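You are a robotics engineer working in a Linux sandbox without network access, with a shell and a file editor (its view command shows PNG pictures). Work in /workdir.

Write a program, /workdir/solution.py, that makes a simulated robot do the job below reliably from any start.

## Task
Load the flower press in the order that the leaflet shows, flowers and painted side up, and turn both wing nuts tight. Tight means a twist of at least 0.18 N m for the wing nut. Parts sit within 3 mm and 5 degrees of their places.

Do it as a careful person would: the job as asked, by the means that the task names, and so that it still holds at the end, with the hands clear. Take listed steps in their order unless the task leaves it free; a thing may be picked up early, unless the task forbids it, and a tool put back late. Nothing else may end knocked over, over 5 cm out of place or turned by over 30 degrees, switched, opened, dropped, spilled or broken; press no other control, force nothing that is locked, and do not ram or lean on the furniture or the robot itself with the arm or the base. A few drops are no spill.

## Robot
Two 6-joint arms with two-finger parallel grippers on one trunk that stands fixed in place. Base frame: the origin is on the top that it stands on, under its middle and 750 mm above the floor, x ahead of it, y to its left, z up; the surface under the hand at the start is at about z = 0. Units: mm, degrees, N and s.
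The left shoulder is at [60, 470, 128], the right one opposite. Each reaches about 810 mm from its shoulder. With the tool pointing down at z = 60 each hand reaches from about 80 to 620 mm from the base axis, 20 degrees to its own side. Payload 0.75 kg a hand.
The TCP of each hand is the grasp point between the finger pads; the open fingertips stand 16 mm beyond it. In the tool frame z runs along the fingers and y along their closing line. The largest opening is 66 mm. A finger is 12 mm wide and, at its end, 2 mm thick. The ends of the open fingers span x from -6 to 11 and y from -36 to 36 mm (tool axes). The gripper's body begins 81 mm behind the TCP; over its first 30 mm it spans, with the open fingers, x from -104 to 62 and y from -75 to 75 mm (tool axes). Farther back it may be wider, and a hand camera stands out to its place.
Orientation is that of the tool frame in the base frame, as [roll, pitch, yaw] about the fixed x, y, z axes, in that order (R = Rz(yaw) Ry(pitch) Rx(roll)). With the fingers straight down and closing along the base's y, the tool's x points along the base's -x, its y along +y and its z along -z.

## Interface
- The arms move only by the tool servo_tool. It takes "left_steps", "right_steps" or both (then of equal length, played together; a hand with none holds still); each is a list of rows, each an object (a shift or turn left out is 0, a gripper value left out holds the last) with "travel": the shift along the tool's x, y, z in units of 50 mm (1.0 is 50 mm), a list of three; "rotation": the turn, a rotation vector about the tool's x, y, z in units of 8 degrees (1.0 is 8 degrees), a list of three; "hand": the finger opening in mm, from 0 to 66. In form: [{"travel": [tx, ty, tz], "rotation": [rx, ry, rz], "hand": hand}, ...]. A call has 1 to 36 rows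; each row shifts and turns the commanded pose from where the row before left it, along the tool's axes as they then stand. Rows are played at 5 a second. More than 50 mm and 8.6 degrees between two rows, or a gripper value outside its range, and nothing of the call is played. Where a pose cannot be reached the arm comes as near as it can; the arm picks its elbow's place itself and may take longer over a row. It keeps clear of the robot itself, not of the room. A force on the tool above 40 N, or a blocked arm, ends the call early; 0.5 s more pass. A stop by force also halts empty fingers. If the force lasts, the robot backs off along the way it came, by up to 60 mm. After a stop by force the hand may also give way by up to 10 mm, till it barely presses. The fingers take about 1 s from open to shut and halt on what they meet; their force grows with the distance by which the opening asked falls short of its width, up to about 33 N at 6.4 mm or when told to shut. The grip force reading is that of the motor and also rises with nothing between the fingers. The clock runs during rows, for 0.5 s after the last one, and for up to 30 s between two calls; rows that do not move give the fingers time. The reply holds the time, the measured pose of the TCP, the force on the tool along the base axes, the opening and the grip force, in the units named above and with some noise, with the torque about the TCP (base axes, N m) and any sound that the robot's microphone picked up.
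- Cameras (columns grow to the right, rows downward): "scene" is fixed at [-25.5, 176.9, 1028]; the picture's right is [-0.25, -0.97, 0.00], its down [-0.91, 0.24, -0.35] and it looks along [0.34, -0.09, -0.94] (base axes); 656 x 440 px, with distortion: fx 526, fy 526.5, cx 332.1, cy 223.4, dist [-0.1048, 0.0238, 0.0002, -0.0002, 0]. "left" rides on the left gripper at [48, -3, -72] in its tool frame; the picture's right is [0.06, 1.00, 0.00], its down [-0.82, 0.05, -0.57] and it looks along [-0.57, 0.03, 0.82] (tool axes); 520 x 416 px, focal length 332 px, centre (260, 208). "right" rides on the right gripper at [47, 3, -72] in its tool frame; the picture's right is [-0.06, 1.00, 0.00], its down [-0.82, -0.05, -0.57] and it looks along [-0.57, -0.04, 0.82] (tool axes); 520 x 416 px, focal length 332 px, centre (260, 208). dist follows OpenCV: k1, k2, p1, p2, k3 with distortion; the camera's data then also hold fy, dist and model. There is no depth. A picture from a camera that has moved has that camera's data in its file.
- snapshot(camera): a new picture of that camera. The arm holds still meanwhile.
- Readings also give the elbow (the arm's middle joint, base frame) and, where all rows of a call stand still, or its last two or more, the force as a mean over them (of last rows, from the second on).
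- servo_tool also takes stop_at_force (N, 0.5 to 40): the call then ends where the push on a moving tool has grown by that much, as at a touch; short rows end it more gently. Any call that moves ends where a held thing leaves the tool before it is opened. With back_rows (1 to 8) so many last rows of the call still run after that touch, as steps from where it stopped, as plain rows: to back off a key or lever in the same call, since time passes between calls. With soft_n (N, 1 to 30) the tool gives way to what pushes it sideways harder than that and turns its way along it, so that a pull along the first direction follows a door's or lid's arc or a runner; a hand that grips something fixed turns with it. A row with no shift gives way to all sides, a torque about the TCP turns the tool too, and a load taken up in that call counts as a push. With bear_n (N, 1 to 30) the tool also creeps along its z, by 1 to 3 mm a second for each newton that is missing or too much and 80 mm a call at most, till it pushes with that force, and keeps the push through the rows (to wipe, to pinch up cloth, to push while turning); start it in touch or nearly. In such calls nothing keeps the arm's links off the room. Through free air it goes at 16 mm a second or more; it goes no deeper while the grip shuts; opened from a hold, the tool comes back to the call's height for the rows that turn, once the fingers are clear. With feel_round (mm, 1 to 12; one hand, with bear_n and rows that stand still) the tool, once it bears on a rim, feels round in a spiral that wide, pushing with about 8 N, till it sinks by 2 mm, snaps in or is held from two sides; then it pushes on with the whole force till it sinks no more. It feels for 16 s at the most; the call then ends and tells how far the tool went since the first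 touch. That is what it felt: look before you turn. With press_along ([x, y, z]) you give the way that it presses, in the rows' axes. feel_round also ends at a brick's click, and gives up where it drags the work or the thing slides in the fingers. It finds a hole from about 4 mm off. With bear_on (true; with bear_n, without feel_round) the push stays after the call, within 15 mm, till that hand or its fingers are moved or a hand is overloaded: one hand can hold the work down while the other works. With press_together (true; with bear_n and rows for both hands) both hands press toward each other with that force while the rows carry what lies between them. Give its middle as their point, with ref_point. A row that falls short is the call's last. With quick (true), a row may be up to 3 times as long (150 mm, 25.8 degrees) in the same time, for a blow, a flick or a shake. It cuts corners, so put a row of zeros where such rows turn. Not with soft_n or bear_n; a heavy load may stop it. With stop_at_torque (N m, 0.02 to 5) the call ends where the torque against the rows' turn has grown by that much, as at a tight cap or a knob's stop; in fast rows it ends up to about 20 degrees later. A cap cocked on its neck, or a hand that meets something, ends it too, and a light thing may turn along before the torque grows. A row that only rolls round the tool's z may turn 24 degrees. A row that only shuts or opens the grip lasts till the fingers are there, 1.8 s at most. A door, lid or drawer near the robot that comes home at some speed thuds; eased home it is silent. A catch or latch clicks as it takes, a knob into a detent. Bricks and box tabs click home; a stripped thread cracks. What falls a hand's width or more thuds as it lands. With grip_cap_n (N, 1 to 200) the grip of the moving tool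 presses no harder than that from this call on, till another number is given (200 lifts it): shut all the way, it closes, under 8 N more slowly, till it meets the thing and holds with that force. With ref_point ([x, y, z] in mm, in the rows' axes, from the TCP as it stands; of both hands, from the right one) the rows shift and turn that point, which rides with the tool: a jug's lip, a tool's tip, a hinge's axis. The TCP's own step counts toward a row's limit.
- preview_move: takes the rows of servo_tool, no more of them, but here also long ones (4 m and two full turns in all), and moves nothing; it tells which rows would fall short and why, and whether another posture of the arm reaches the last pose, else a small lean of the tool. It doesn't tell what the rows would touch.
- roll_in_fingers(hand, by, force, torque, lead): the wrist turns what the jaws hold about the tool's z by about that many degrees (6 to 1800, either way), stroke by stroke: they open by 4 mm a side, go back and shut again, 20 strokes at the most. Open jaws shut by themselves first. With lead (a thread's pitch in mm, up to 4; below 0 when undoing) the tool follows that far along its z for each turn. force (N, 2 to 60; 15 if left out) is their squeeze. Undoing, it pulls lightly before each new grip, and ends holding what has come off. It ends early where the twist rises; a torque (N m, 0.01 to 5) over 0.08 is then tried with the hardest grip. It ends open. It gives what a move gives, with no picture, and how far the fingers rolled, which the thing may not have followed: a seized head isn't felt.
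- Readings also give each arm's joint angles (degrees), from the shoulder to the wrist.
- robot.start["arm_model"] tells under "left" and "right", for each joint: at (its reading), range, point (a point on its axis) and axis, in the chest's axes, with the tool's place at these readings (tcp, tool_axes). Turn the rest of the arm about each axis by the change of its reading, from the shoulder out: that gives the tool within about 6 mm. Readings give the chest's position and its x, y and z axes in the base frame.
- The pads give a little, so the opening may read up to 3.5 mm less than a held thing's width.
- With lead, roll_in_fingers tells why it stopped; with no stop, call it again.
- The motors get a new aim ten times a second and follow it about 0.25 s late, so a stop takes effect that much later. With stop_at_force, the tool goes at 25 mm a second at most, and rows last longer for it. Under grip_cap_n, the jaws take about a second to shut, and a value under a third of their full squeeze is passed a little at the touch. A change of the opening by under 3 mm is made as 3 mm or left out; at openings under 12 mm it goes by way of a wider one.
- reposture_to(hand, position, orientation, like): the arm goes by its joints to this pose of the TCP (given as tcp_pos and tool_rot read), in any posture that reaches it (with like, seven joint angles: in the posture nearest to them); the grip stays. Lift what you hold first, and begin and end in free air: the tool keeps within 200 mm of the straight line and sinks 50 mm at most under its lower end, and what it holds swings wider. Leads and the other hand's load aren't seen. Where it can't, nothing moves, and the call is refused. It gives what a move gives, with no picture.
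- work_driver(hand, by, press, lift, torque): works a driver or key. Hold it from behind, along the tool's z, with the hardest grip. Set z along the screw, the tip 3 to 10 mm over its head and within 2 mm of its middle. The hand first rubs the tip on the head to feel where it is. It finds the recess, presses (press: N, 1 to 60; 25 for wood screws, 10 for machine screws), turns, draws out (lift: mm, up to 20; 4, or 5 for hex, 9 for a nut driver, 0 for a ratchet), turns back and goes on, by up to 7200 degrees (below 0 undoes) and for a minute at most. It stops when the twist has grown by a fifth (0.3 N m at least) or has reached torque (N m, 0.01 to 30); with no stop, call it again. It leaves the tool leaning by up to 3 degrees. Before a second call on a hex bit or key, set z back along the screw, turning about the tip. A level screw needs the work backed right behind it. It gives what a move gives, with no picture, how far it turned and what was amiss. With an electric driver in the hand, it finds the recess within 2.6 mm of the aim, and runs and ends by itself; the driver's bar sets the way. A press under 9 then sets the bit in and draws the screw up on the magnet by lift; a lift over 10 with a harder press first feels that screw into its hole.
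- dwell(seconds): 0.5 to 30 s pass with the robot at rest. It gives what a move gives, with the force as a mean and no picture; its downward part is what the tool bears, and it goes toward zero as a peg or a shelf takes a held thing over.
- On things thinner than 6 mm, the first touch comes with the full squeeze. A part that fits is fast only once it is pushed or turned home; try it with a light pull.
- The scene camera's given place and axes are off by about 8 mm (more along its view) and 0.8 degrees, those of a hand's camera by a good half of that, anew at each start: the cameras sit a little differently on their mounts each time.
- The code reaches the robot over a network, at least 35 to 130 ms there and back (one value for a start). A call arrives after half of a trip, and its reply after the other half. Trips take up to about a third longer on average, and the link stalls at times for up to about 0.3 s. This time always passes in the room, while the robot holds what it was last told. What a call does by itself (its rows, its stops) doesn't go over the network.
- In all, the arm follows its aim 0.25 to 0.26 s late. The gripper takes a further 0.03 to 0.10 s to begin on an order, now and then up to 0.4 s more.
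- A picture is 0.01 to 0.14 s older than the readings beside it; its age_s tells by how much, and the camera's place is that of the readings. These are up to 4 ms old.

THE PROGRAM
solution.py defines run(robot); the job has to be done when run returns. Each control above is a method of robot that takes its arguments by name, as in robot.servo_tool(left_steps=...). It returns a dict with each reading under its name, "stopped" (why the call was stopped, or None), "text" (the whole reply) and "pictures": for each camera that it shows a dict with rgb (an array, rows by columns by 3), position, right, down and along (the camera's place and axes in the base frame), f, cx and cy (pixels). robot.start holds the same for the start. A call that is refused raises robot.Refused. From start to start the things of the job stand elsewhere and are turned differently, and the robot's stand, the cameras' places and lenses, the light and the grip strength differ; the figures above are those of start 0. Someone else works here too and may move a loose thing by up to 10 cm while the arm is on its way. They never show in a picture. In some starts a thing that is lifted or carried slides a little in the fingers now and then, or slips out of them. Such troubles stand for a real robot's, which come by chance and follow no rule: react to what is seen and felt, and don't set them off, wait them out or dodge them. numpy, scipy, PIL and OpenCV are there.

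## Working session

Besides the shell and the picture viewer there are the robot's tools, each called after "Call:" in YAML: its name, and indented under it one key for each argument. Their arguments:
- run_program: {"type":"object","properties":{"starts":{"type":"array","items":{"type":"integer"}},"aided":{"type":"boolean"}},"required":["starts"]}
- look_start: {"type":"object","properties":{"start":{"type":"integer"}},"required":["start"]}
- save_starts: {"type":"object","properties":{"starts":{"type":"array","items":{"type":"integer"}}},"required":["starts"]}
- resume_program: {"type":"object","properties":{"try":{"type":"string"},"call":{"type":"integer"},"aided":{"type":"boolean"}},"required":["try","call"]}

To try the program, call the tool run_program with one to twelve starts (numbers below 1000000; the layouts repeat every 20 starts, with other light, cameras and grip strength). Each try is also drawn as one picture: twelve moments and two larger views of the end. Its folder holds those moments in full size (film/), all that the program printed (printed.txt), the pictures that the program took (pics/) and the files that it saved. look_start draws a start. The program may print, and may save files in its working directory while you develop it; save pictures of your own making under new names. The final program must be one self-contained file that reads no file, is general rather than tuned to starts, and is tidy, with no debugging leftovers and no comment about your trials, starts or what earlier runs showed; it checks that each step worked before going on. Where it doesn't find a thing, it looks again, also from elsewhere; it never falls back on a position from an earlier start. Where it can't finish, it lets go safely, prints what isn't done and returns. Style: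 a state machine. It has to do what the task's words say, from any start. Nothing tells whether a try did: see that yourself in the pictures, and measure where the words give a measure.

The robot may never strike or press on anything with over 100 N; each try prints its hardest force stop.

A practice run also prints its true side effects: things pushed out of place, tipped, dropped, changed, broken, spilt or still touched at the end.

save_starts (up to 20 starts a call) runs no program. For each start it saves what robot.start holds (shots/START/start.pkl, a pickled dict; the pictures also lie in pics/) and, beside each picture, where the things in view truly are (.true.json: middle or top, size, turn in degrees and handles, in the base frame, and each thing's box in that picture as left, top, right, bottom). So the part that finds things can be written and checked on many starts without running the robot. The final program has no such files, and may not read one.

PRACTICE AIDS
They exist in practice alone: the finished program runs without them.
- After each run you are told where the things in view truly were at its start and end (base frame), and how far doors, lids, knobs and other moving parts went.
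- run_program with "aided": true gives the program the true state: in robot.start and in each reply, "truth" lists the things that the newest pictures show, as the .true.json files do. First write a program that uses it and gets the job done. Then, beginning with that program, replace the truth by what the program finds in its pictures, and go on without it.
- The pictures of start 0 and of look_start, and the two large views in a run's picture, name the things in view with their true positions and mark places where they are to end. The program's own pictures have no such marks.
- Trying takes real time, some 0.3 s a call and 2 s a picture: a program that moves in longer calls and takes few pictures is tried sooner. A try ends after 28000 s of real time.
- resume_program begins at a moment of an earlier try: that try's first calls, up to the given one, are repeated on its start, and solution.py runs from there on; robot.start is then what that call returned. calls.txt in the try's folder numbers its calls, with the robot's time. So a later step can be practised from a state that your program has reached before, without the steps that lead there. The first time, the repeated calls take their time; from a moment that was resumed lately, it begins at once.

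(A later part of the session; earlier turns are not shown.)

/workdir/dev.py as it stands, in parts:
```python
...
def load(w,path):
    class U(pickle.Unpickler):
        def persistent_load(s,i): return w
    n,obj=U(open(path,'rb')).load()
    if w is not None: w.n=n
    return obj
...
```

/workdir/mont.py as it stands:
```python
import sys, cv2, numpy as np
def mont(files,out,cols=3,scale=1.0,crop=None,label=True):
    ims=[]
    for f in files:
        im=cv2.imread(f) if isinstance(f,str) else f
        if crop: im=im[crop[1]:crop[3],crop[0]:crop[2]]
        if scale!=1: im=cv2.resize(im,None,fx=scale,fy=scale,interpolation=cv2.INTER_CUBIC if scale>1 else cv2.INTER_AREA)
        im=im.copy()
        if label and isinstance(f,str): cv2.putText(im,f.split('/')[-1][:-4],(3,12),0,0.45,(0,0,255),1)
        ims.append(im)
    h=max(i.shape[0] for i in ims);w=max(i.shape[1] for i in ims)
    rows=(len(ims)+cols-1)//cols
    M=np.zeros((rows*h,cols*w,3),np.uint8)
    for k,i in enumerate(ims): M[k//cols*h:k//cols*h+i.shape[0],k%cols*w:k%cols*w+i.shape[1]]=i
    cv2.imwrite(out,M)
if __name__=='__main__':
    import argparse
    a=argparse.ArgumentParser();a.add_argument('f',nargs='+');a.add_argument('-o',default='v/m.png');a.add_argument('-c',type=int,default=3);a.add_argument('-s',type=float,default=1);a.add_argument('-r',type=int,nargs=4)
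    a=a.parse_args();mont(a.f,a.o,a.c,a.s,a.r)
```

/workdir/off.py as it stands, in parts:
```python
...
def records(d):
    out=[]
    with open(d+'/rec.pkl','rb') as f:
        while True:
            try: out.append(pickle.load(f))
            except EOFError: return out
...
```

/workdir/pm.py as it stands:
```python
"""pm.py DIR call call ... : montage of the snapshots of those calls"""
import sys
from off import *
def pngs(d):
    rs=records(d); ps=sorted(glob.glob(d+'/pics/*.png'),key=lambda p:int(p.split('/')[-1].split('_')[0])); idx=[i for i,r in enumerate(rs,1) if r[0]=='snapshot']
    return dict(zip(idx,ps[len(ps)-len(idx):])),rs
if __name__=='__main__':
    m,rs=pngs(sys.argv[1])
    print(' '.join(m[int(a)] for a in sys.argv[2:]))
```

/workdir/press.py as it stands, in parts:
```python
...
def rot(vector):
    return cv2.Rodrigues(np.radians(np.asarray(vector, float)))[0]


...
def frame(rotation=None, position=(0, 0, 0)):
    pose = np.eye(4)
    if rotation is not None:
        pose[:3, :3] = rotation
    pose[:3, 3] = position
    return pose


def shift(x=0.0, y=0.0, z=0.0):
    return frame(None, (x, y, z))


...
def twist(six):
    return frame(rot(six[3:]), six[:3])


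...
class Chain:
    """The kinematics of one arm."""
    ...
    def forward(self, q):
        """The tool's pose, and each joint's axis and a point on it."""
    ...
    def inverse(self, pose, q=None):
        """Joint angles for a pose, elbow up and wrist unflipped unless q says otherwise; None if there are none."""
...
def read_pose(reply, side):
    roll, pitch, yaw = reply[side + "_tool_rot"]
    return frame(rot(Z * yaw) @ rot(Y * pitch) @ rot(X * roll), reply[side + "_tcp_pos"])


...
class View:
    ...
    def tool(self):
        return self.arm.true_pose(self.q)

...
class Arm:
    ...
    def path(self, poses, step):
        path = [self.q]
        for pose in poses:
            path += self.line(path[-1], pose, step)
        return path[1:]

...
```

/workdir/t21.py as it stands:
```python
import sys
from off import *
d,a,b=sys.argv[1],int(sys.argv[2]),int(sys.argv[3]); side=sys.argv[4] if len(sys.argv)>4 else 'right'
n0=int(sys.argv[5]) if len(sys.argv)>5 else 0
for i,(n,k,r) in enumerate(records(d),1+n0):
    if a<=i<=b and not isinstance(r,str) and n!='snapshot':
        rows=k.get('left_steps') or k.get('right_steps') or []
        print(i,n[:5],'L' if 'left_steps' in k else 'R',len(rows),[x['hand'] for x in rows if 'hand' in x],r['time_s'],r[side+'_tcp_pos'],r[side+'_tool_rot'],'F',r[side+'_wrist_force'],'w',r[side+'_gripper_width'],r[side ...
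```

```bash
cd /workdir; for s in 28 29; do echo == $s; awk '/STATE fit_part \(.spacer/{p=1} p' runs/044_start$s/out.txt | cut -c1-175 | grep -v "STATE check_base\|STATE fetch_base\|STATE study" | head -64; done
```

```text
== 28
STATE fit_part ('spacer', 1) t 633 call 314 real 789 [266.09  -3.21   6.12] [([266.0, -8.0, 41.0], -174.0, 0)]
  ring [334.51 347.22  17.38   0.     1.04] 1.0 152.0 [[334.0, 385.0, 12.0], [339.0, 342.0, 12.0]]
  gripped 45 [3.19 0.81 2.11] 18.8
  grasp 663 0.83 63.0 [ 3.65 -0.09  2.47] 18.8
  hover 684 [ 0.44  0.17  0.46 -0.07] droop -0.65 held [ 3.65 -0.09  2.47  0.    0.59 -0.  ]
  sunk 687 3.8217240715922998 [-6.5, 12.4, -3.1]
  sunk 689 9.00795066219753 [-5.5, 11.3, -2.4]
  end [8.1] 0.75 57.0 [ 5.34 -0.09  1.59 -0.11 -4.44  0.  ]
  ringcheck spacer 0.36 27.0 0.21 0.45 [ 1.14 -1.12 -0.83]
  ringcheck spacer 0.29 22.0 0.26 0.49 [ 0.25 -1.7  -0.1 ]
  ringcheck spacer 0.22 17.0 0.35 0.46 [ 0.76 -0.66  0.46]
  ringcheck spacer 0.18 8.0 0.18 0.22 [ 1.2  -0.4  -0.18]
  ringcheck spacer 0.36 27.0 0.26 0.47 [ 0.5  -0.35 -0.31]
  ringcheck spacer 0.24 18.0 0.32 0.48 [ 0.95 -0.16 -0.51]
TROUBLE 715 call 358 fit_part the spacer is not in its place None
STATE fit_part ('spacer', 1) t 723 call 364 real 904 [265.28  -2.38   7.95] [([265.0, -6.0, 41.0], -173.0, 0)]
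  ring [332.82 384.84  17.37  -0.     0.97] 1.0 152.0 [[337.0, 380.0, 12.0], [332.0, 4.0, 60.0]]
  gripped -60 [3.34 1.19 1.77] 18.9
  grasp 756 0.8 61.0 [3.95 0.06 2.81] 18.9
  hover 773 [ 0.88  0.29 -1.43 -0.2 ] droop -0.03 held [ 3.95  0.06  2.81 -0.12  1.   -0.  ]
  sunk 776 6.734150817880419 [-4.7, 10.0, -1.5]
  sunk 779 12.110011046826088 [-4.9, 8.5, -0.9]
  end [12.53] 0.74 56.0 [ 5.02 -0.04  3.26  0.04 -3.09  0.  ]
  ringcheck spacer 0.49 37.0 0.86 0.0 [-0.77  2.27  0.93]
  ringcheck spacer 0.38 29.0 0.97 0.0 [-0.36  2.37  0.74]
  ringcheck spacer 0.46 35.0 0.88 0.0 [-0.2   2.71  0.85]
  ringcheck spacer 0.62 31.0 0.24 0.0 [0.36 3.71 0.34]
  ringcheck spacer 0.2 15.0 0.71 0.08 [-0.36  1.14 -0.11]
  ringcheck spacer 0.5 38.0 0.77 0.0 [ 0.75  3.81 -0.09]
STATE fit_part ('spacer', -1) t 812 call 410 real 1041 [265.11  -2.92   7.94] [([266.0, -4.0, 41.0], -172.0, 0)]
TROUBLE 877 call 459 fit_part no loose spacer is to be seen None
STATE fit_part ('spacer', -1) t 884 call 464 real 1107 [266.54  -0.89   8.78] [([266.0, -4.0, 41.0], -172.0, 0)]
TROUBLE 946 call 510 fit_part no loose spacer is to be seen None
STATE fit_part ('spacer', -1) t 953 call 515 real 1172 [266.37  -1.14   8.69] [([266.0, -4.0, 41.0], -172.0, 0)]
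TROUBLE 1016 call 561 fit_part no loose spacer is to be seen None
STATE fit_part ('spacer', -1) t 1024 call 566 real 1233 [266.64  -1.     8.7 ] [([266.0, -4.0, 41.0], -172.0, 0)]
TROUBLE 1090 call 616 fit_part no loose spacer is to be seen None
STATE fit_part ('spacer', -1) t 1098 call 621 real 1297 [266.47  -1.11   8.75] [([266.0, -4.0, 41.0], -172.0, 0)]
TROUBLE 1160 call 667 fit_part no loose spacer is to be seen None
STATE fit_part ('spacer', -1) t 1167 call 672 real 1358 [266.68  -0.98   8.75] [([266.0, -4.0, 41.0], -172.0, 0)]
TROUBLE 1235 call 722 fit_part no loose spacer is to be seen None
END 1243 ['fit a spacer', 'fit a washer', 'fit a washer', 'fit a nut', 'fit a nut', 'tighten a nut', 'tighten a nut', 'tighten a nut', 'put the press back']
== 29
STATE fit_part ('spacer', 1) t 588 call 296 real 702 [273.2   -1.57  -4.09] [([263.0, -2.0, 41.0], 176.0, 0)]
  ring [384.67 400.49  13.53   0.     0.88] 1.0 152.0 [[294.0, 340.0, 12.0], [374.0, 400.0, 7.0]]
TROUBLE 617 call 311 fit_part the spacer was missed None
STATE fit_part ('spacer', 1) t 625 call 317 real 729 [272.52   0.2   -4.58] [([263.0, -2.0, 41.0], 176.0, 0)]
  ring [384.68 400.56  13.1   -0.01   1.43] 0.99 151.0 [[294.0, 340.0, 12.0], [374.0, 400.0, 7.0]]
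  gripped -60 [ 5.63 -0.56 13.12] 17.8
TROUBLE 658 call 335 fit_part the spacer has slipped out None
STATE fit_part ('spacer', 1) t 667 call 341 real 759 [273.38  -2.14  -4.12] [([263.0, -2.0, 41.0], 176.0, 0)]
  ring [389.54 401.26  13.04   0.     0.67] 0.99 151.0 [[294.0, 340.0, 12.0], [379.0, 401.0, 7.0]]
  gripped -60 [3.52 0.89 2.03] 17.8
  grasp 695 0.84 64.0 [2.87 0.32 5.62] 17.8
  hover 712 [ 0.39 -0.67 -0.07 -0.06] droop 0.21 held [ 2.87  0.32  5.62  0.16 -0.7   0.  ]
  sunk 715 21.63046612941571 [-7.9, 13.4, -2.3]
  sunk 717 30.301235489738332 [-4.7, 7.4, 11.5]
  end [28.93] 0.62 47.0 [2.07 0.33 4.34 0.36 5.27 0.01]
  ringcheck spacer 0.87 66.0 0.85 0.0 [-0.18 -0.59  0.95]
STATE fit_part ('spacer', -1) t 722 call 369 real 837 [272.68  -0.85  -4.59] [([263.0, -2.0, 41.0], 176.0, 0)]
  ring [304.53 340.55  18.72   0.     0.7 ] 1.0 152.0 [[294.0, 340.0, 12.0], [331.0, -7.0, 60.0]]
  gripped 15 [3.36 0.15 1.98] 17.8
  grasp 755 0.79 60.0 [2.88 0.25 2.55] 17.8
  hover 776 [-0.63  0.18  0.52 -0.13] droop 0.05 held [ 2.88  0.25  2.55  0.22 -0.66  0.  ]
  sunk 779 8.333372298459366 [-3.3, 11.5, 8.3]
  sunk 781 19.841571358098903 [-2.6, 9.6, 6.9]
  end [22.78] 0.2 15.0 [3.04 0.18 5.55 0.33 3.78 0.01]
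  grasp 783 0.26 20.0 [3.91 0.13 5.  ] 14.9
TROUBLE 783 call 398 fit_part the spacer sits askew in the fingers None
STATE fit_part ('spacer', -1) t 808 call 411 real 956 [271.18   1.6   -5.63] [([262.0, 0.0, 41.0], 175.0, 0)]
  ring [301.17 340.69  18.84   0.     0.71] 1.0 152.0 [[291.0, 340.0, 12.0], [330.0, -6.0, 60.0]]
  gripped 0 [2.63 0.08 1.87] 19.0
  grasp 836 0.79 60.0 [2.02 0.22 2.19] 19.0
  hover 847 [-0.82 -0.46 -0.8  -0.16] droop 0.01 held [ 2.02  0.22  2.19  0.37 -1.32  0.  ]
  sunk 850 13.558504631134497 [-2.0, 6.5, 0.0]
  sunk 852 25.906317023514617 [-1.2, 4.5, 7.5]
  end [27.07] 0.7 53.0 [ 0.99  0.27  3.39  1.27 -1.16  0.01]
  ringcheck spacer 0.92 70.0 0.85 0.0 [-0.55 -1.25  1.49]
STATE fit_part ('washer', 1) t 857 call 438 real 1033 [271.68   0.48  -5.57] [([262.0, 0.0, 41.0], 175.0, 0)]
  ring [ 307.32 -426.95   14.53   -0.      0.36] 0.93 156.0 [[248.0, -427.0, 15.0], [303.0, -427.0, 15.0]]
  gripped -60 [ 4.38 -1.07  7.9 ] 20.9
  grasp 888 0.75 80.0 [3.47 0.1  6.49] 20.9
  hover 909 [-0.31 -1.14 -0.95 -0.03] droop -0.14 held [ 3.47  0.1   6.49 -0.14 -0.68 -0.  ]
  sunk 912 4.871226586476581 [0.7, -0.7, 0.7]
  sunk 914 5.142205510144123 [-3.6, -3.9, 0.9]
  end [5.86] 0.33 35.0 [ 1.79  0.25  7.22 -0.22 -4.28  0.  ]
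  grasp 917 0.34 37.0 [ 3.85 -0.01  5.42] 5.0
TROUBLE 917 call 466 fit_part the washer sits askew in the fingers None
STATE fit_part ('washer', 1) t 928 call 473 real 1155 [280.72   2.7   -5.25] [([271.0, 1.0, 41.0], 176.0, 0)]
  ring [ 251.66 -425.08   14.38   -0.      0.15] 0.91 153.0 [[248.0, -427.0, 15.0], [246.0, 2.0, 63.0]]
TROUBLE 958 call 486 fit_part the washer was missed None
STATE fit_part ('washer', 1) t 971 call 493 real 1197 [281.03   0.44  -4.64] [([271.0, 1.0, 41.0], 176.0, 0)]
TROUBLE 1032 call 539 fit_part no loose washer is to be seen None
STATE fit_part ('washer', 1) t 1039 call 544 real 1255 [280.93   0.56  -4.67] [([271.0, 1.0, 41.0], 176.0, 0)]
TROUBLE 1107 call 594 fit_part no loose washer is to be seen None
STATE fit_part ('washer', 1) t 1115 call 599 real 1318 [281.12   0.44  -4.66] [([271.0, 1.0, 41.0], 176.0, 0)]
TROUBLE 1185 call 649 fit_part no loose washer is to be seen None
STATE fit_part ('washer', 1) t 1192 call 654 real 1384 [281.11   0.3   -4.64] [([271.0, 1.0, 41.0], 176.0, 0)]
TROUBLE 1253 call 700 fit_part no loose washer is to be seen None
END 1260 ['fit a washer', 'fit a washer', 'fit a nut', 'fit a nut', 'tighten a nut', 'tighten a nut', 'tighten a nut', 'put the press back']
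```

```bash
cd /workdir; for s in 28 29 30 31; do echo == $s; awk '/STATE fit_part \(.spacer/{exit} 1' runs/044_start$s/out.txt | grep "hover\|sunk\|  end\|TROUBLE" | awk '{ if ($1=="hover") printf "\n%s", substr($0,1,58); else if ($1=="sunk") printf " s%.1f", $3; else printf " %s", substr($0,1,32) }'; echo; done
```

```text
== 28

  hover 195 [ 0.65 -0.52  0.49 -0.04] droop -0.23 held [ 2 s0.2 s0.1   end [ 0.32 -0.42] 0.96 78.0 [ 
  hover 213 [-0.11  0.24  3.14 -0.14] droop -0.23 held [ 2 s0.9 s14.8   end [15.53 13.65] 0.86 70.0 [ 
  hover 262 [0.26 0.   0.79 0.04] droop -0.46 held [ 0.73  s7.6 s16.5   end [17.79 15.08] 0.75 62.0 [ 
  hover 316 [-0.84  1.61  1.59 -0.06] droop -0.44 held [ 0 s0.2 s0.1   end [ 0.33 -0.58] 0.93 76.0 [ 
  hover 344 [1.27 0.5  2.53 0.03] droop -0.44 held [ 0.29  s0.2 s0.3   end [ 0.58 -0.21] 0.94 77.0 [ 
  hover 362 [ 0.1  -0.58  1.06 -0.12] droop -0.45 held [ 0 s0.5 s0.1   end [ 0.35 -0.42] 0.94 77.0 [ 
  hover 390 [ 0.57  1.42 -1.86 -0.06] droop -0.44 held [ 0 s4.9 s13.6   end [14.13 11.89] 0.87 71.0 [ 
  hover 438 [-0.45  1.51 -3.19 -0.12] droop -0.47 held [ 0 s14.7 s23.2   end [24.56 21.5 ] 0.93 77.0 [1
  hover 493 [ 0.11 -1.07 -1.64  0.03] droop -0.57 held [ 0 s0.7 s11.3   end [11.57 10.1 ] 0.9 75.0 [ 0
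  hover 541 [ 1.68  2.09 -1.32 -0.13] droop -0.56 held [ 2 s10.8 s23.5   end [25.32 21.44] 0.9 74.0 [ 2
  hover 592 [0.29 0.25 0.59 0.08] droop -0.56 held [ 3.23  s4.4 s14.5   end [15.16 13.68] 0.93 75.0 [ 
  hover 624 [-0.47  0.18  2.68 -0.16] droop -0.73 held [ 4 s10.9 s19.4   end [21.73 16.83] 0.9 71.0 [ 4
== 29

  hover 176 [ 0.11 -0.6  -1.05 -0.17] droop 0.04 held [ 1. s0.2 s0.3   end [0.53 0.08] 0.99 82.0 [ 2.
  hover 204 [ 0.39 -1.25 -2.04  0.04] droop 0.04 held [ 2. s8.7 s13.9   end [14.92 12.17] 0.86 71.0 [ 
  hover 246 [-0.24 -0.29 -3.2  -0.1 ] droop 0.01 held [ 2. s8.0 s13.9   end [14.48 13.36] 0.87 69.0 [ 
  hover 291 [-0.36 -0.45 -0.9   0.14] droop 0.12 held [ 3. s-0.3 s13.8   end [19.13 10.76] 0.95 79.0 [2
  hover 322 [-0.14 -0.59 -0.72  0.1 ] droop 0.11 held [ 3. s7.6 s19.0   end [19.88 17.96] 0.9 73.0 [ 3
  hover 364 [-0.63 -0.2  -0.53  0.03] droop 0.31 held [ 2. s9.3 s15.1   end [15.91 13.04] 0.86 71.0 [2
  hover 405 [-0.08  0.49 -2.07 -0.01] droop 0.04 held [ 3. s11.4 s21.5   end [22.71 20.01] 0.9 72.0 [ 3
  hover 441 [ 0.37  0.24  1.18 -0.32] droop 0.4 held [ 1.0 s0.1 s-0.4   end [-0.22 -0.61] 0.99 82.0 [ 
  hover 469 [-0.49  0.17  0.16 -0.  ] droop 0.4 held [ 0.2 s-0.3 s-0.1   end [-0.04 -0.28] 0.98 81.0 [ 
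  hover 480 [ 0.43 -0.17  0.94 -0.29] droop 0.4 held [ 1.1 s-0.3 s-0.2   end [-0.16 -0.42] 0.99 82.0 [ 
  hover 508 [ 0.09 -2.18 -2.45  0.01] droop 0.4 held [ 1.1 s14.8 s26.6   end [28.25 24.64] 0.87 72.0 [1
  hover 558 [-0.62  0.36  0.04 -0.01] droop 0.01 held [ 5. s-0.5 s-0.5   end [-0.54 -0.49] 0.95 73.0 [ 
  hover 579 [-0.01 -0.57 -1.04  0.01] droop 0.01 held [ 5. s5.2 s11.1   end [11.86 10.25] 0.9 70.0 [ 5
== 30

  hover 171 [-0.58  0.09 -1.01  0.04] droop 0.07 held [ 2. s7.0 s12.0   end [12.57 11.31] 0.95 76.0 [ 
  hover 214 [0.72 0.05 1.71 0.06] droop -0.32 held [ 3.68  s4.5 s11.2   end [11.94 10.28] 0.94 77.0 [ 
  hover 253 [-0.2  -0.74 -2.14  0.02] droop 0.17 held [ 3. s-0.3 s-0.3   end [-0.03 -0.8 ] 0.95 75.0 [ 
  hover 264 [ 0.48 -0.05  2.9  -0.11] droop 0.17 held [ 3. s7.8 s15.2   end [16.28 13.93] 0.9 71.0 [ 3
  hover 299 [-0.01  0.57 -1.59  0.11] droop -0.27 held [ 3 s4.4 s8.7   end [9.46 7.89] 0.89 73.0 [ 3.
  hover 335 [ 0.6  -0.22  1.62  0.18] droop 0.25 held [ 3. s9.7 s19.3   end [20.17 16.36] 0.8 63.0 [ 2
  hover 388 [-0.82  0.48  1.53 -0.11] droop -0.2 held [ 0. s2.0 s2.9   end [3.28 2.41] 0.98 81.0 [ 1.
  hover 416 [-0.57  0.12 -1.78 -0.13] droop -0.2 held [ 0. s3.4 s7.3   end [7.76 6.54] 0.93 77.0 [ 1.
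  hover 462 [ 0.3   0.19  0.17 -0.1 ] droop 0.2 held [ 2.2 s10.2 s18.7   end [19.42 16.48] 0.82 66.0 [ 
  hover 512 [ 0.15  0.39  0.07 -0.04] droop -0.11 held [ 2 s5.0 s10.9   end [11.16 10.48] 0.93 76.0 [ 
== 31

  hover 242 [-0.8  -0.24 -0.23  0.12] droop -0.11 held [ 1 s-5.8 s-5.7   end [-0.63 -2.67] 0.81 68.0 [ 
  hover 271 [-0.87  1.63  1.07 -0.  ] droop -0.11 held [ 0 s2.0 s11.3   end [21.33  3.69] 0.9 75.0 [ 1
  hover 311 [ 0.37 -0.73  0.73 -0.04] droop -0.06 held [ 4 s6.7 s14.7   end [14.75 14.54] 0.82 68.0 [ 
  hover 354 [0.4  0.59 1.11 0.04] droop -0.04 held [ 2.94  s6.3 s11.4   end [12.25 10.37] 0.93 75.0 [ 
  hover 389 [-0.1  -0.79 -0.89  0.07] droop -0.08 held [ 3 s7.5 s14.0   end [14.43 13.42] 0.9 74.0 [3.
  hover 438 [-0.64 -0.28 -1.04 -0.08] droop -0.06 held [ 1 s5.2 s9.6   end [10.76  8.36] 0.94 77.0 [ 
  hover 484 [ 0.63 -0.31  0.65 -0.01] droop -0.09 held [ 3 s6.1 s13.6   end [14.42 12.66] 0.93 76.0 [ 
  hover 523 [-0.7   0.47 -1.06 -0.09] droop -0.03 held [ 3 s5.5 s11.0   end [11.6  10.28] 0.9 72.0 [ 3
  hover 565 [-0.36 -0.43  2.04 -0.17] droop -0.09 held [ 5 s5.4 s14.6   end [15.07 14.08] 0.84 68.0 [ 
```

```bash
cd /workdir; python3 - <<'E'
import sys; sys.path.insert(0,'/workdir')
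from pm import *
m,rs=pngs('runs/044_start28'); print([ (c,rs[c-1][1]['camera']) for c in m if 330<c<410])
m,rs=pngs('runs/044_start29'); print([ (c,rs[c-1][1]['camera']) for c in m if 296<c<490])
E
python3 t21.py runs/044_start29 303 335 left | cut -c1-180;  awk '/STATE tighten/{p=1} p' runs/044_start30/out.txt | cut -c1-150 | sed 's/\[(\[.*//' | head -70
```

```text
[(331, 'right'), (340, 'left'), (344, 'left'), (346, 'left'), (348, 'left'), (354, 'left'), (356, 'left'), (358, 'left'), (364, 'right'), (367, 'left'), (369, 'left'), (371, 'left'), (381, 'left'), (382, 'right'), (390, 'left'), (394, 'left'), (396, 'left'), (398, 'left'), (406, 'left'), (408, 'left')]
[(299, 'left'), (301, 'left'), (303, 'left'), (317, 'right'), (320, 'left'), (322, 'left'), (324, 'left'), (341, 'left'), (343, 'left'), (345, 'left'), (347, 'left'), (356, 'left'), (357, 'right'), (365, 'left'), (369, 'left'), (371, 'left'), (373, 'left'), (375, 'left'), (386, 'left'), (387, 'right'), (396, 'left'), (398, 'left'), (411, 'right'), (414, 'left'), (416, 'left'), (418, 'left'), (427, 'left'), (428, 'right'), (434, 'left'), (438, 'left'), (441, 'right'), (443, 'right'), (445, 'right'), (454, 'right'), (455, 'left'), (464, 'right'), (466, 'right'), (473, 'right'), (475, 'right'), (477, 'right'), (479, 'right')]
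304 servo L 10 [36.0] 602.8 [371.3, 397.5, 55.8] [-177.2, 0.9, 108.6] F [1.4, 0.0, 3.4] w 36.0 0.0 
305 servo L 15 [] 606.4 [376.2, 395.5, 43.7] [179.9, 2.6, 108.6] F [-2.5, 0.5, -0.1] w 36.0 0.0 
306 servo L 14 [] 609.8 [379.4, 397.8, 38.8] [179.8, 1.4, 108.5] F [1.8, 0.0, -1.2] w 36.0 0.1 
307 servo L 8 [] 611.9 [376.1, 398.8, 25.5] [-178.2, 0.2, 108.4] F [-3.8, 0.6, 0.9] w 36.0 0.1 
308 servo L 4 [] 613.3 [376.0, 398.7, 24.8] [-178.1, 0.1, 108.4] F [-4.2, 2.1, 0.5] w 36.0 0.1 
309 servo L 4 [] 614.6 [376.0, 398.4, 24.7] [-178.1, 0.1, 108.4] F [-1.9, 1.0, 1.9] w 36.0 0.1 
310 servo L 1 [] 615.4 [377.3, 396.5, 29.8] [-178.9, 0.6, 108.9] F [4.2, -0.1, -3.0] w 36.0 0.0 
311 servo L 3 [0.0] 617.0 [377.1, 396.3, 30.0] [-178.9, 0.6, 108.4] F [2.8, -0.5, -4.4] w 0.0 17.2 
312 servo R 3 [66.0] 618.1 [377.2, 396.3, 30.2] [-178.9, 0.7, 108.4] F [2.7, -0.4, -2.7] w 0.0 17.5 
313 servo L 3 [0.0] 619.3 [377.2, 396.3, 30.3] [-178.9, 0.7, 108.4] F [3.0, -0.7, -2.7] w 0.0 17.3 
314 servo L 5 [] 620.9 [363.7, 396.8, 125.9] [-178.4, 1.4, 108.1] F [-0.9, -0.6, -3.1] w 0.0 17.4 
315 servo L 9 [66.0] 623.3 [255.6, 213.6, 206.7] [-177.5, -0.6, 90.2] F [-3.5, 4.6, -3.7] w 66.0 0.1 
316 servo R 7 [66.0] 625.3 [255.7, 213.4, 207.0] [-177.5, -0.6, 90.2] F [-2.6, 3.9, -3.0] w 66.0 0.1 
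318 servo R 7 [66.0] 627.4 [255.9, 213.3, 207.2] [-177.5, -0.6, 90.2] F [-2.7, 3.5, -3.5] w 66.0 0.0 
319 servo L 13 [66.0] 630.5 [305.2, 404.8, 211.6] [-176.9, -22.2, 165.7] F [-4.1, 1.4, -3.9] w 66.0 0.1 
321 servo L 8 [66.0] 632.9 [342.4, 403.2, 108.0] [-177.8, 3.2, 168.6] F [1.0, -0.2, 3.5] w 66.0 0.1 
323 servo L 8 [66.0] 635.2 [380.4, 393.2, 115.1] [-177.1, -21.9, 167.3] F [-2.1, 0.0, 0.6] w 66.0 0.0 
325 servo L 10 [36.0] 638.0 [371.4, 397.1, 54.9] [-177.5, 0.9, 108.8] F [2.1, -0.6, 3.8] w 36.0 0.1 
326 servo L 15 [] 641.5 [377.6, 396.9, 44.3] [179.6, 2.5, 108.8] F [-1.0, -0.6, -1.5] w 36.0 0.0 
327 servo L 14 [] 645.0 [381.0, 396.4, 39.0] [179.8, 1.5, 108.3] F [-0.6, 0.2, -0.5] w 36.0 0.1 
328 servo L 8 [] 647.2 [376.3, 397.4, 23.1] [-177.9, 0.3, 108.2] F [-0.6, 0.8, 2.7] w 36.0 0.1 
329 servo L 4 [] 648.5 [376.1, 397.1, 23.0] [-177.9, 0.3, 108.2] F [0.2, 1.1, 2.3] w 36.0 0.0 
330 servo L 4 [] 649.9 [376.0, 397.1, 22.9] [-177.9, 0.3, 108.2] F [0.5, 0.4, 2.0] w 36.0 0.1 
331 servo L 1 [] 650.6 [375.7, 396.8, 27.6] [-178.2, 0.4, 108.3] F [3.9, -0.9, -3.8] w 36.0 0.1 
332 servo L 3 [0.0] 652.0 [376.6, 396.5, 28.9] [-178.5, 0.5, 108.4] F [3.3, -0.1, 0.5] w 17.8 22.1 
333 servo L 2 [] 653.4 [367.8, 396.4, 41.4] [-176.5, 0.1, 108.5] F [-3.1, -0.9, 0.1] w 0.0 17.5 stopped in row 2 (left hand): the held thing left the tool; 
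334 servo L 18 [] 657.6 [342.2, 2.1, 123.6] [178.1, -3.0, 174.3] F [-8.2, 14.1, -3.1] w 0.0 17.3 
335 repos R 0 [] 658.4 [342.2, 2.0, 118.6] [177.8, -3.3, 174.4] F [-1.7, 3.0, 1.1] w 0.0 17.6 
STATE tighten None t 858 call 443 real 1038 [273.97  -5.63   1.42] 
  pressing 878 [ 1.45 -1.03  1.3 ] [-7.8, 11.1, 18.2]
  nut 880 [206.95 -11.48  90.03  90.73   0.55  -0.13] 0.86 55.0 
  meet 894 q6 70 [-0.27  0.27 -8.68  0.22  0.89 -0.6 ] 0.9 66.0 [207.07 -11.6   91.27] 
  stroke 896 0.0 78.91979336307867 [0.0] None 30.8
  meet 899 q6 -29 [ 0.55  0.32 -7.51 -0.11  0.94  0.2 ] 0.96 70.0 [207.27 -11.98  91.03] 
  stroke 902 78.91979336307867 179.57054819811174 [0.0] None 31.2
  meet 904 q6 -30 [-0.35  0.23 -7.08 -0.1   0.93  0.73] 0.96 70.0 [207.29 -11.38  90.51] 
  stroke 908 258.4903415611904 180.33435141391962 [0.0] None 31.2
  meet 911 q6 -30 [-0.02 -0.02 -5.86 -0.11  0.96  0.57] 0.96 70.0 [207.32 -11.86  89.98] 
  stroke 914 438.82469297511 180.80187088173292 [0.0] None 31.2
  meet 918 q6 -30 [-0.33  0.15 -5.03  0.14  1.01  0.65] 0.96 70.0 [207.49 -11.59  89.36] 
  stroke 922 619.626563856843 180.85969868405937 [0.0] None 31.6
  meet 927 q6 -30 [ 0.98  0.03 -3.96  0.19  1.21  0.19] 0.97 71.0 [207.55 -12.26  89.08] 
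  meet 929 q6 -30 [ 1.04  0.01 -4.41  0.2   1.18  0.2 ] 0.96 70.0 [207.48 -12.01  88.93] 
  meet 931 q6 -30 [ 1.09  0.15 -4.98  0.26  1.1   0.1 ] 0.95 69.0 [207.35 -12.08  89.11] 
  stroke 935 800.4862625409023 180.21430492998863 [0.0] None 31.6
  meet 939 q6 -30 [-0.34  0.49 -4.26  0.05  1.03  0.57] 0.96 70.0 [207.25 -11.44  88.58] 
  meet 941 q6 -30 [-0.55  0.62 -5.07 -0.06  0.93  0.49] 0.96 70.0 [207.48 -11.36  88.6 ] 
  stroke 945 980.700567470891 180.31782067461359 [0.0] None 31.6
  meet 949 q6 -30 [ 0.96  0.61 -4.71  0.02  0.87 -0.01] 0.97 71.0 [207.49 -12.44  88.04] 
  stroke 952 1161.0183881455046 180.27427470826166 [0.0] None 31.6
  meet 957 q6 -30 [-0.43 -0.39 -5.14  0.2   0.77  0.29] 0.95 69.0 [207.18 -10.17  87.67] 
  stroke 960 1341.2926628537662 179.94124153725136 [0.0] None 31.6
  meet 965 q6 -30 [ 0.13  0.25 -4.49  0.06  0.9  -0.07] 0.93 68.0 [207.46 -11.26  86.81] 
  meet 967 q6 -30 [ 0.23  0.26 -5.17  0.17  0.85 -0.1 ] 0.95 69.0 [207.26 -11.36  86.99] 
  stroke 975 1521.2339043910174 184.0 [0.0, 0.04, 0.01, 0.03, 0.03, 0.0, 0.07, 0.01, 0.05] None 31.6
  meet 980 q6 -26 [ 0.26  0.56 -4.91 -0.02  0.83 -0.32] 0.93 68.0 [207.16 -11.82  86.54] 
  stroke 988 1705.2339043910174 184.0 [0.0, 0.04, 0.04, 0.01, 0.02, 0.04, 0.07, 0.03, 0.08] None 31.6
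  meet 992 q6 -22 [-0.22  0.28 -5.67 -0.12  0.59  0.51] 0.93 68.0 [207.22 -11.65  85.78] 
  stroke 1001 1889.2339043910174 184.0 [0.0, 0.04, 0.03, 0.0, 0.05, 0.02, 0.05, 0.05, 0.07] None 31.6
  meet 1006 q6 -18 [-0.21  0.23 -6.52 -0.33  0.62  0.43] 0.95 69.0 [207.19 -11.74  85.22] 
  stroke 1012 2073.2339043910174 117.57142857142857 [0.0, 0.06, 0.04, 0.11, 0.2, 0.38, 0.48] None 31.2
STATE check_base None t 1026 call 562 real 1843 [273.97  -5.63   1.42] 
STATE fetch_base None t 1028 call 564 real 1845 [274.48 -11.43  -0.02] 
STATE study None t 1028 call 564 real 1845 [274.48 -11.43  -0.02] 
STATE tighten None t 1028 call 564 real 1845 [274.48 -11.43  -0.02] 
  pressing 1039 [-3.05 -1.44  2.85] [-7.0, 17.2, 21.8]
  nut 1041 [343.8  -11.58  89.8   89.21   0.52  -0.07] 0.97 64.0 
  meet 1058 q6 58 [-0.9   0.39 -7.81  0.    1.1  -0.12] 0.97 71.0 [343.99 -11.9   90.51] 
  stroke 1060 0.0 91.58052517948383 [0.0] None 31.2
  meet 1065 q6 -30 [ 1.29 -0.53 -7.95  0.16  1.03  0.5 ] 0.96 70.0 [344.54 -13.11  90.57] 
  stroke 1068 91.58052517948383 180.4378690665799 [0.0] None 30.8
  meet 1071 q6 -30 [-0.18 -0.14 -5.9   0.24  0.95  0.83] 0.99 72.0 [344.73 -12.23  89.82] 
  stroke 1075 272.01839424606374 180.5430668191314 [0.0] None 31.2
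  meet 1079 q6 -30 [ 0.09 -0.49 -6.88  0.11  0.97 -0.16] 0.97 71.0 [344.96 -12.2   89.3 ] 
  stroke 1082 452.56146106519515 179.90122078077079 [0.0] None 31.2
  meet 1087 q6 -30 [ 1.12 -0.89 -7.63  0.09  0.79  0.11] 0.96 70.0 [345.13 -12.43  88.95] 
  stroke 1090 632.4626818459659 180.22374920491526 [0.0] None 31.2
  meet 1093 q6 -30 [-0.12 -1.11 -7.49  0.08  0.77  1.13] 0.99 72.0 [345.49 -11.52  88.5 ] 
  stroke 1096 812.6864310508812 180.67340247131594 [0.0] None 31.2
  meet 1099 q6 -30 [ 0.52 -0.87 -8.25  0.05  0.89 -0.14] 0.96 70.0 [345.42 -12.45  88.06] 
  stroke 1102 993.3598335221972 180.17396272123878 [0.0] None 30.8
  meet 1105 q6 -30 [ 0.2  -1.13 -6.51  0.05  0.66  0.58] 0.96 70.0 [345.52 -12.53  87.72] 
  stroke 1108 1173.533796243436 180.18261109382712 [0.0] None 31.2
  meet 1111 q6 -30 [ 1.35 -1.75 -6.29  0.16  0.89 -0.28] 0.96 68.0 [345.66 -12.5   87.02] 
  stroke 1114 1353.716407337263 179.88780635696037 [0.0] None 31.2
  meet 1117 q6 -30 [ 0.19 -1.76 -6.04  0.1   0.59  0.16] 0.96 70.0 [345.74 -12.04  86.54] 
  stroke 1125 1533.6042136942233 184.0 [0.0, 0.06, 0.01, 0.02, 0.04, 0.06, 0.03, 0.02, 0.0] None 31.2
  meet 1129 q6 -27 [ 1.5  -1.57 -6.59 -0.02  0.87 -0.91] 0.94 67.0 [345.79 -13.23  85.91] 
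  stroke 1137 1717.6042136942233 184.0 [0.0, 0.04, -0.01, 0.04, 0.05, 0.04, 0.01, 0.01, 0.03] None 31.2
  meet 1140 q6 -21 [ 0.18 -1.77 -6.31 -0.08  0.94  0.98] 0.96 70.0 [345.99 -12.51  85.49] 
  stroke 1148 1901.6042136942233 184.0 [0.0, 0.06, 0.03, 0.03, -0.02, 0.05, 0.01, 0.04, 0.01] None 31.2
  meet 1152 q6 -19 [ 1.51 -2.83 -6.81 -0.23  0.77 -0.86] 0.93 62.0 [346.09 -13.51  85.01] 
  stroke 1160 2085.6042136942233 184.0 [0.0, 0.01, 0.02, 0.07, 0.1, -0.01, 0.02, 0.09, 0.07] None 31.2
  meet 1162 q6 -14 [-0.51 -2.25 -6.87 -0.08  0.64 -0.06] 0.94 68.0 [346.59 -12.62  84.66] 
  stroke 1172 2269.6042136942233 183.85714285714286 [0.0, 0.06, 0.07, 0.13, 0.08, 0.08, 0.14, 0.07, 0.01] stopped in row 1 (right hand): the held thin
TROUBLE 1172 call 667 tighten the wrist was stopped while turning a nut stopped in row 1 (right hand): the held thing left the tool; the commanded pos
STATE check_base None t 1192 call 676 real 2880 [274.48 -11.43  -0.02] 
STATE fetch_base None t 1194 call 678 real 2883 [290.89 -22.43  -4.23] 
```

```bash
cd /workdir; cat > t46.py <<'E'
import sys,pickle
from off import *
def track(d,s):
    st=pickle.load(open(d+'/start.pkl','rb')); ch=Chain(st,s); aim=ch.tool.copy(); seg=0; out=[]; ok=True
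    for i,(n,k,r) in enumerate(records(d),1):
        if isinstance(r,str) or n=='snapshot': continue
        rows=k.get(s+'_steps') if n=='servo_tool' else None
        read=read_pose(r,s)
        if rows:
            for x in rows: aim=aim@frame(rot(np.array(x.get('rotation',[0,0,0]))*8),np.array(x.get('travel',[0,0,0]))*50)
            if not r['stopped'] and ok and read[2,3]>60 and np.linalg.norm(r[s+'_wrist_force'])<18: out.append((seg,i,aim,read,np.r_[r[s+'_wrist_force'],r[s+'_wrist_torque']],np.array(r[s+'_joint angles'])[Chain.MOVING]))
        if r['stopped']: ok=False
        if n=='reposture_to' and k['hand']==s:
            aim=frame(rot(Z*k['orientation'][2])@rot(Y*k['orientation'][1])@rot(X*k['orientation'][0]),k['position']); seg+=1; ok=True
    return st,ch,out
if __name__=='__main__':
  for d in sys.argv[1:]:
    for s in('left','right'):
        st,ch,o=track(d,s)
        print(d[5:],s,'start',st[s+'_tcp_pos'],st[s+'_tool_rot'])
        for seg in sorted({x[0] for x in o}):
            oo=[x for x in o if x[0]==seg]
            if len(oo)<15: continue
            # joint torque from the force reading is proportional to command - reading
            qs=[ch.inverse(x[3],x[5]) for x in oo]; tau=[]
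            for x,q in zip(oo,qs):
                _,ax,pts=ch.forward(q); tau.append(np.cross(ax,(x[3][:3,3]-pts)/1000)@x[4][:3]+ax@x[4][3:])
            tau=np.array(tau); c=ch.tool[:3,3]
            def errs(p):
                E=shift(*c)@twist(p[:6])@shift(*-c)
                return np.array([ch.inverse(E@x[2],q)-q for x,q in zip(oo,qs)])
            e0=errs(np.zeros(6)); Jm=np.stack([(errs(e*.1)-e0)/.1 for e in np.eye(6)],-1)
            A=np.concatenate([Jm,tau[:,:,None]*np.eye(6)],-1).reshape(-1,12); b=-e0.ravel()
            p=np.linalg.lstsq(A,b,rcond=None)[0]; p0=np.linalg.lstsq(A[:,6:],b,rcond=None)[0]
            print('   seg',seg,len(oo),'E',p[:6],'1/k',p[6:],'res',(A@p-b).reshape(-1,6).std(0),'without',np.sqrt(((A[:,6:]@p0-b).reshape(-1,6)**2).mean(0))[:3])
E
python3 t46.py runs/044_start29 runs/044_start28 runs/043_start21 runs/044_start30
```

```text
044_start29 left start [344.2, 76.4, 230.9] [179.2, -0.5, 179.7]
   seg 0 95 E [-0.7   0.16  2.05 -0.09 -0.24  0.29] 1/k [ 0.13  0.22  0.13  0.6  -0.01  0.44] res [0.22 0.62 0.45 0.28 0.38 0.34] without [0.22 0.69 0.52]
   seg 1 47 E [ 1.02 -1.05 -7.29  0.8   0.37  0.01] 1/k [ 0.03  0.07  0.19  0.63 -0.   -2.23] res [0.15 0.55 0.61 0.28 0.52 0.24] without [0.17 1.07 0.63]
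   seg 2 59 E [ 1.14 -1.29 -7.03  0.48  0.5  -0.01] 1/k [ 0.17 -0.3   0.14 -0.11 -0.01  2.12] res [0.34 0.62 0.77 0.24 0.5  0.4 ] without [0.22 1.1  0.86]
044_start29 right start [297.1, -192.2, 297.8] [-179.5, -0.3, -179.7]
   seg 0 68 E [-0.55  0.68  0.39 -0.09 -0.17 -0.03] 1/k [0.04 0.3  0.11 0.26 0.02 4.17] res [0.2  0.55 0.45 0.28 0.33 0.3 ] without [0.22 0.57 0.46]
   seg 2 63 E [ 1.11  0.47 -4.44 -0.46  0.38 -0.03] 1/k [ 0.04  0.01  0.18  0.41 -0.06 -1.91] res [0.27 0.62 0.5  0.28 0.37 0.35] without [0.24 0.87 0.68]
044_start28 left start [339.8, 94.6, 231.3] [179.3, -0.6, 179.7]
   seg 1 214 E [-0.08  1.5  -9.5   0.56  0.73  0.36] 1/k [ 0.02  0.13  0.12  0.32 -0.02  2.32] res [0.34 0.66 0.69 0.28 0.45 0.43] without [0.33 0.91 1.95]
044_start28 right start [307.4, -173.7, 232.6] [-179.4, -0.5, -179.7]
   seg 1 147 E [ 2.06  1.66 -6.34 -0.5   0.4   0.  ] 1/k [-0.05  0.06  0.15  0.21 -0.02 -0.44] res [0.26 0.66 0.73 0.27 0.38 0.33] without [0.22 1.18 0.79]
043_start21 left start [340.7, 89.6, 230.8] [179.1, -0.6, 179.7]
   seg 0 70 E [ 0.43  0.54  0.7  -0.24 -0.23  0.13] 1/k [-0.02  0.13  0.12  0.38  0.02  0.95] res [0.19 0.51 0.38 0.31 0.29 0.26] without [0.22 0.51 0.47]
   seg 1 41 E [ 1.41 -0.79 -9.36  0.98  0.53 -0.08] 1/k [ 0.04  0.26  0.1   0.71  0.03 -1.43] res [0.15 0.59 0.36 0.29 0.34 0.28] without [0.18 1.16 0.59]
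043_start21 right start [308.7, -170.8, 254.6] [-179.4, -0.5, -179.7]
   seg 0 59 E [ 0.19  0.04  0.1   0.11 -0.25 -0.1 ] 1/k [0.01 0.35 0.11 0.54 0.02 3.06] res [0.17 0.54 0.33 0.32 0.26 0.29] without [0.17 0.55 0.34]
   seg 1 478 E [-1.82  2.73 -3.09 -1.4   0.18  0.  ] 1/k [ 0.04  0.35  0.02 -0.09  0.04  5.91] res [0.18 0.6  0.34 0.28 0.53 0.35] without [0.36 1.17 0.4 ]
044_start30 left start [339.9, 91.9, 231.1] [179.2, -0.5, 179.7]
   seg 0 98 E [ 0.57 -0.9   1.61 -0.24 -0.3  -0.08] 1/k [0.08 0.11 0.13 0.64 0.01 0.86] res [0.16 0.65 0.43 0.28 0.33 0.24] without [0.15 0.68 0.59]
   seg 1 134 E [-0.35 -0.17 -8.23  0.83  0.43  0.05] 1/k [0.5  0.11 0.11 0.32 0.03 4.21] res [0.28 0.52 0.58 0.23 0.36 0.26] without [0.28 0.76 1.28]
044_start30 right start [297.5, -189.7, 305.1] [-179.5, -0.5, -179.7]
   seg 0 297 E [ 0.98 -1.03 -1.03 -0.36 -0.2  -0.16] 1/k [0.17 0.17 0.07 0.16 0.   6.6 ] res [0.18 0.46 0.37 0.32 0.26 0.33] without [0.27 0.48 0.59]
   seg 1 268 E [ 1.42  2.96 -6.48 -1.05  0.85  0.26] 1/k [0.26 0.13 0.07 0.19 0.   4.94] res [0.22 0.64 0.78 0.27 0.58 0.31] without [0.25 1.27 0.86]
```

```bash
cd /workdir; sed -i "s/aim=frame(rot(Z\*k\['orientation'\]\[2\])@rot(Y\*k\['orientation'\]\[1\])@rot(X\*k\['orientation'\]\[0\]),k\['position'\]); seg+=1/aim=read; seg+=1/" t46.py; python3 t46.py runs/044_start29 runs/044_start28 runs/043_start21 runs/044_start30 | cut -c1-60,100-200; python3 - <<'E'
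import sys; sys.path.insert(0,'/workdir')
from off import *
for d in ('044_start28','044_start29','044_start30','044_start31','043_start21'):
    for i,(n,k,r) in enumerate(records('runs/'+d),1):
        if not isinstance(r,str) and (r.get('stopped') or n=='reposture_to'): print(d,i,n,[x for x in k if 'steps' in x],k.get('hand',''),(r.get('stopped') or '')[:200])
E
```

```text
044_start29 left start [344.2, 76.4, 230.9] [179.2, -0.5, 17
   seg 0 95 E [-0.7   0.16  2.05 -0.09 -0.24  0.29] 1/k [ 0.0.22 0.62 0.45 0.28 0.38 0.34] without [0.22 0.69 0.52]
   seg 1 47 E [ 0.61 -0.34 -2.72  0.47  0.1  -0.07] 1/k [ 0.0.15 0.55 0.61 0.28 0.52 0.24] without [0.15 0.72 0.59]
   seg 2 59 E [ 0.82 -0.85 -4.22  0.19  0.36  0.01] 1/k [ 0.0.33 0.62 0.78 0.24 0.5  0.4 ] without [0.24 0.93 0.86]
044_start29 right start [297.1, -192.2, 297.8] [-179.5, -0.3
   seg 0 68 E [-0.55  0.68  0.39 -0.09 -0.17 -0.03] 1/k [0.0.55 0.45 0.28 0.33 0.3 ] without [0.22 0.57 0.46]
   seg 2 63 E [ 0.99  0.65 -1.93 -0.05  0.09 -0.01] 1/k [ 0.0.27 0.62 0.5  0.28 0.37 0.35] without [0.24 0.78 0.53]
044_start28 left start [339.8, 94.6, 231.3] [179.3, -0.6, 17
   seg 1 214 E [-0.03  2.07 -4.39  0.05  0.44  0.36] 1/k [ 0[0.33 0.66 0.7  0.28 0.45 0.43] without [0.45 0.77 1.6 ]
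044_start28 right start [307.4, -173.7, 232.6] [-179.4, -0.5
   seg 1 147 E [ 2.09  1.39 -4.95 -0.28  0.37 -0.  ] 1/k [-0[0.26 0.66 0.73 0.27 0.38 0.33] without [0.23 1.09 0.8 ]
043_start21 left start [340.7, 89.6, 230.8] [179.1, -0.6, 17
   seg 0 70 E [ 0.43  0.54  0.7  -0.24 -0.23  0.13] 1/k [-0.0.19 0.51 0.38 0.31 0.29 0.26] without [0.22 0.51 0.47]
   seg 1 41 E [ 0.86 -0.27 -6.64  0.61  0.38 -0.14] 1/k [ 0.0.15 0.59 0.36 0.29 0.34 0.28] without [0.18 0.87 0.68]
043_start21 right start [308.7, -170.8, 254.6] [-179.4, -0.5
   seg 0 59 E [ 0.19  0.04  0.1   0.11 -0.25 -0.1 ] 1/k [0.0.54 0.33 0.32 0.26 0.29] without [0.17 0.55 0.34]
   seg 1 478 E [-2.44  2.01 -0.46 -1.   -0.03  0.02] 1/k [ 0[0.18 0.6  0.34 0.28 0.53 0.34] without [0.4  0.85 0.39]
044_start30 left start [339.9, 91.9, 231.1] [179.2, -0.5, 17
   seg 0 98 E [ 0.57 -0.9   1.61 -0.24 -0.3  -0.08] 1/k [0.0.65 0.43 0.28 0.33 0.24] without [0.15 0.68 0.59]
   seg 1 134 E [-0.41  0.14 -6.8   0.63  0.32  0.05] 1/k [0.0.52 0.58 0.23 0.36 0.26] without [0.27 0.66 1.29]
044_start30 right start [297.5, -189.7, 305.1] [-179.5, -0.5
   seg 0 297 E [ 0.98 -1.03 -1.03 -0.36 -0.2  -0.16] 1/k [0.0.46 0.37 0.32 0.26 0.33] without [0.27 0.48 0.59]
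   seg 1 268 E [ 1.62  2.77 -5.77 -0.96  0.86  0.26] 1/k [0.0.64 0.78 0.27 0.58 0.31] without [0.23 1.25 0.82]
044_start28 43 servo_tool ['right_steps']  stopped in row 5 (right hand): the held thing left the tool; the commanded pose is now the measured one
044_start28 46 reposture_to [] right 
044_start28 62 reposture_to [] left 
044_start29 333 servo_tool ['left_steps']  stopped in row 2 (left hand): the held thing left the tool; the commanded pose is now the measured one
044_start29 335 reposture_to [] left 
044_start29 410 reposture_to [] right 
044_start29 462 servo_tool ['right_steps']  stopped in row 13 (right hand): the held thing left the tool; the commanded pose is now the measured one
044_start29 470 reposture_to [] right 
044_start29 492 reposture_to [] left 
044_start30 667 servo_tool ['right_steps']  stopped in row 1 (right hand): the held thing left the tool; the commanded pose is now the measured one
044_start30 672 reposture_to [] right 
044_start30 676 reposture_to [] left 
043_start21 301 servo_tool ['right_steps']  stopped in row 3 (right hand): the force on the tool passed its limit at 40 N (the readings are from after the stop); the commanded pose is now the measured one
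043_start21 306 reposture_to [] right 
043_start21 361 reposture_to [] left 
```

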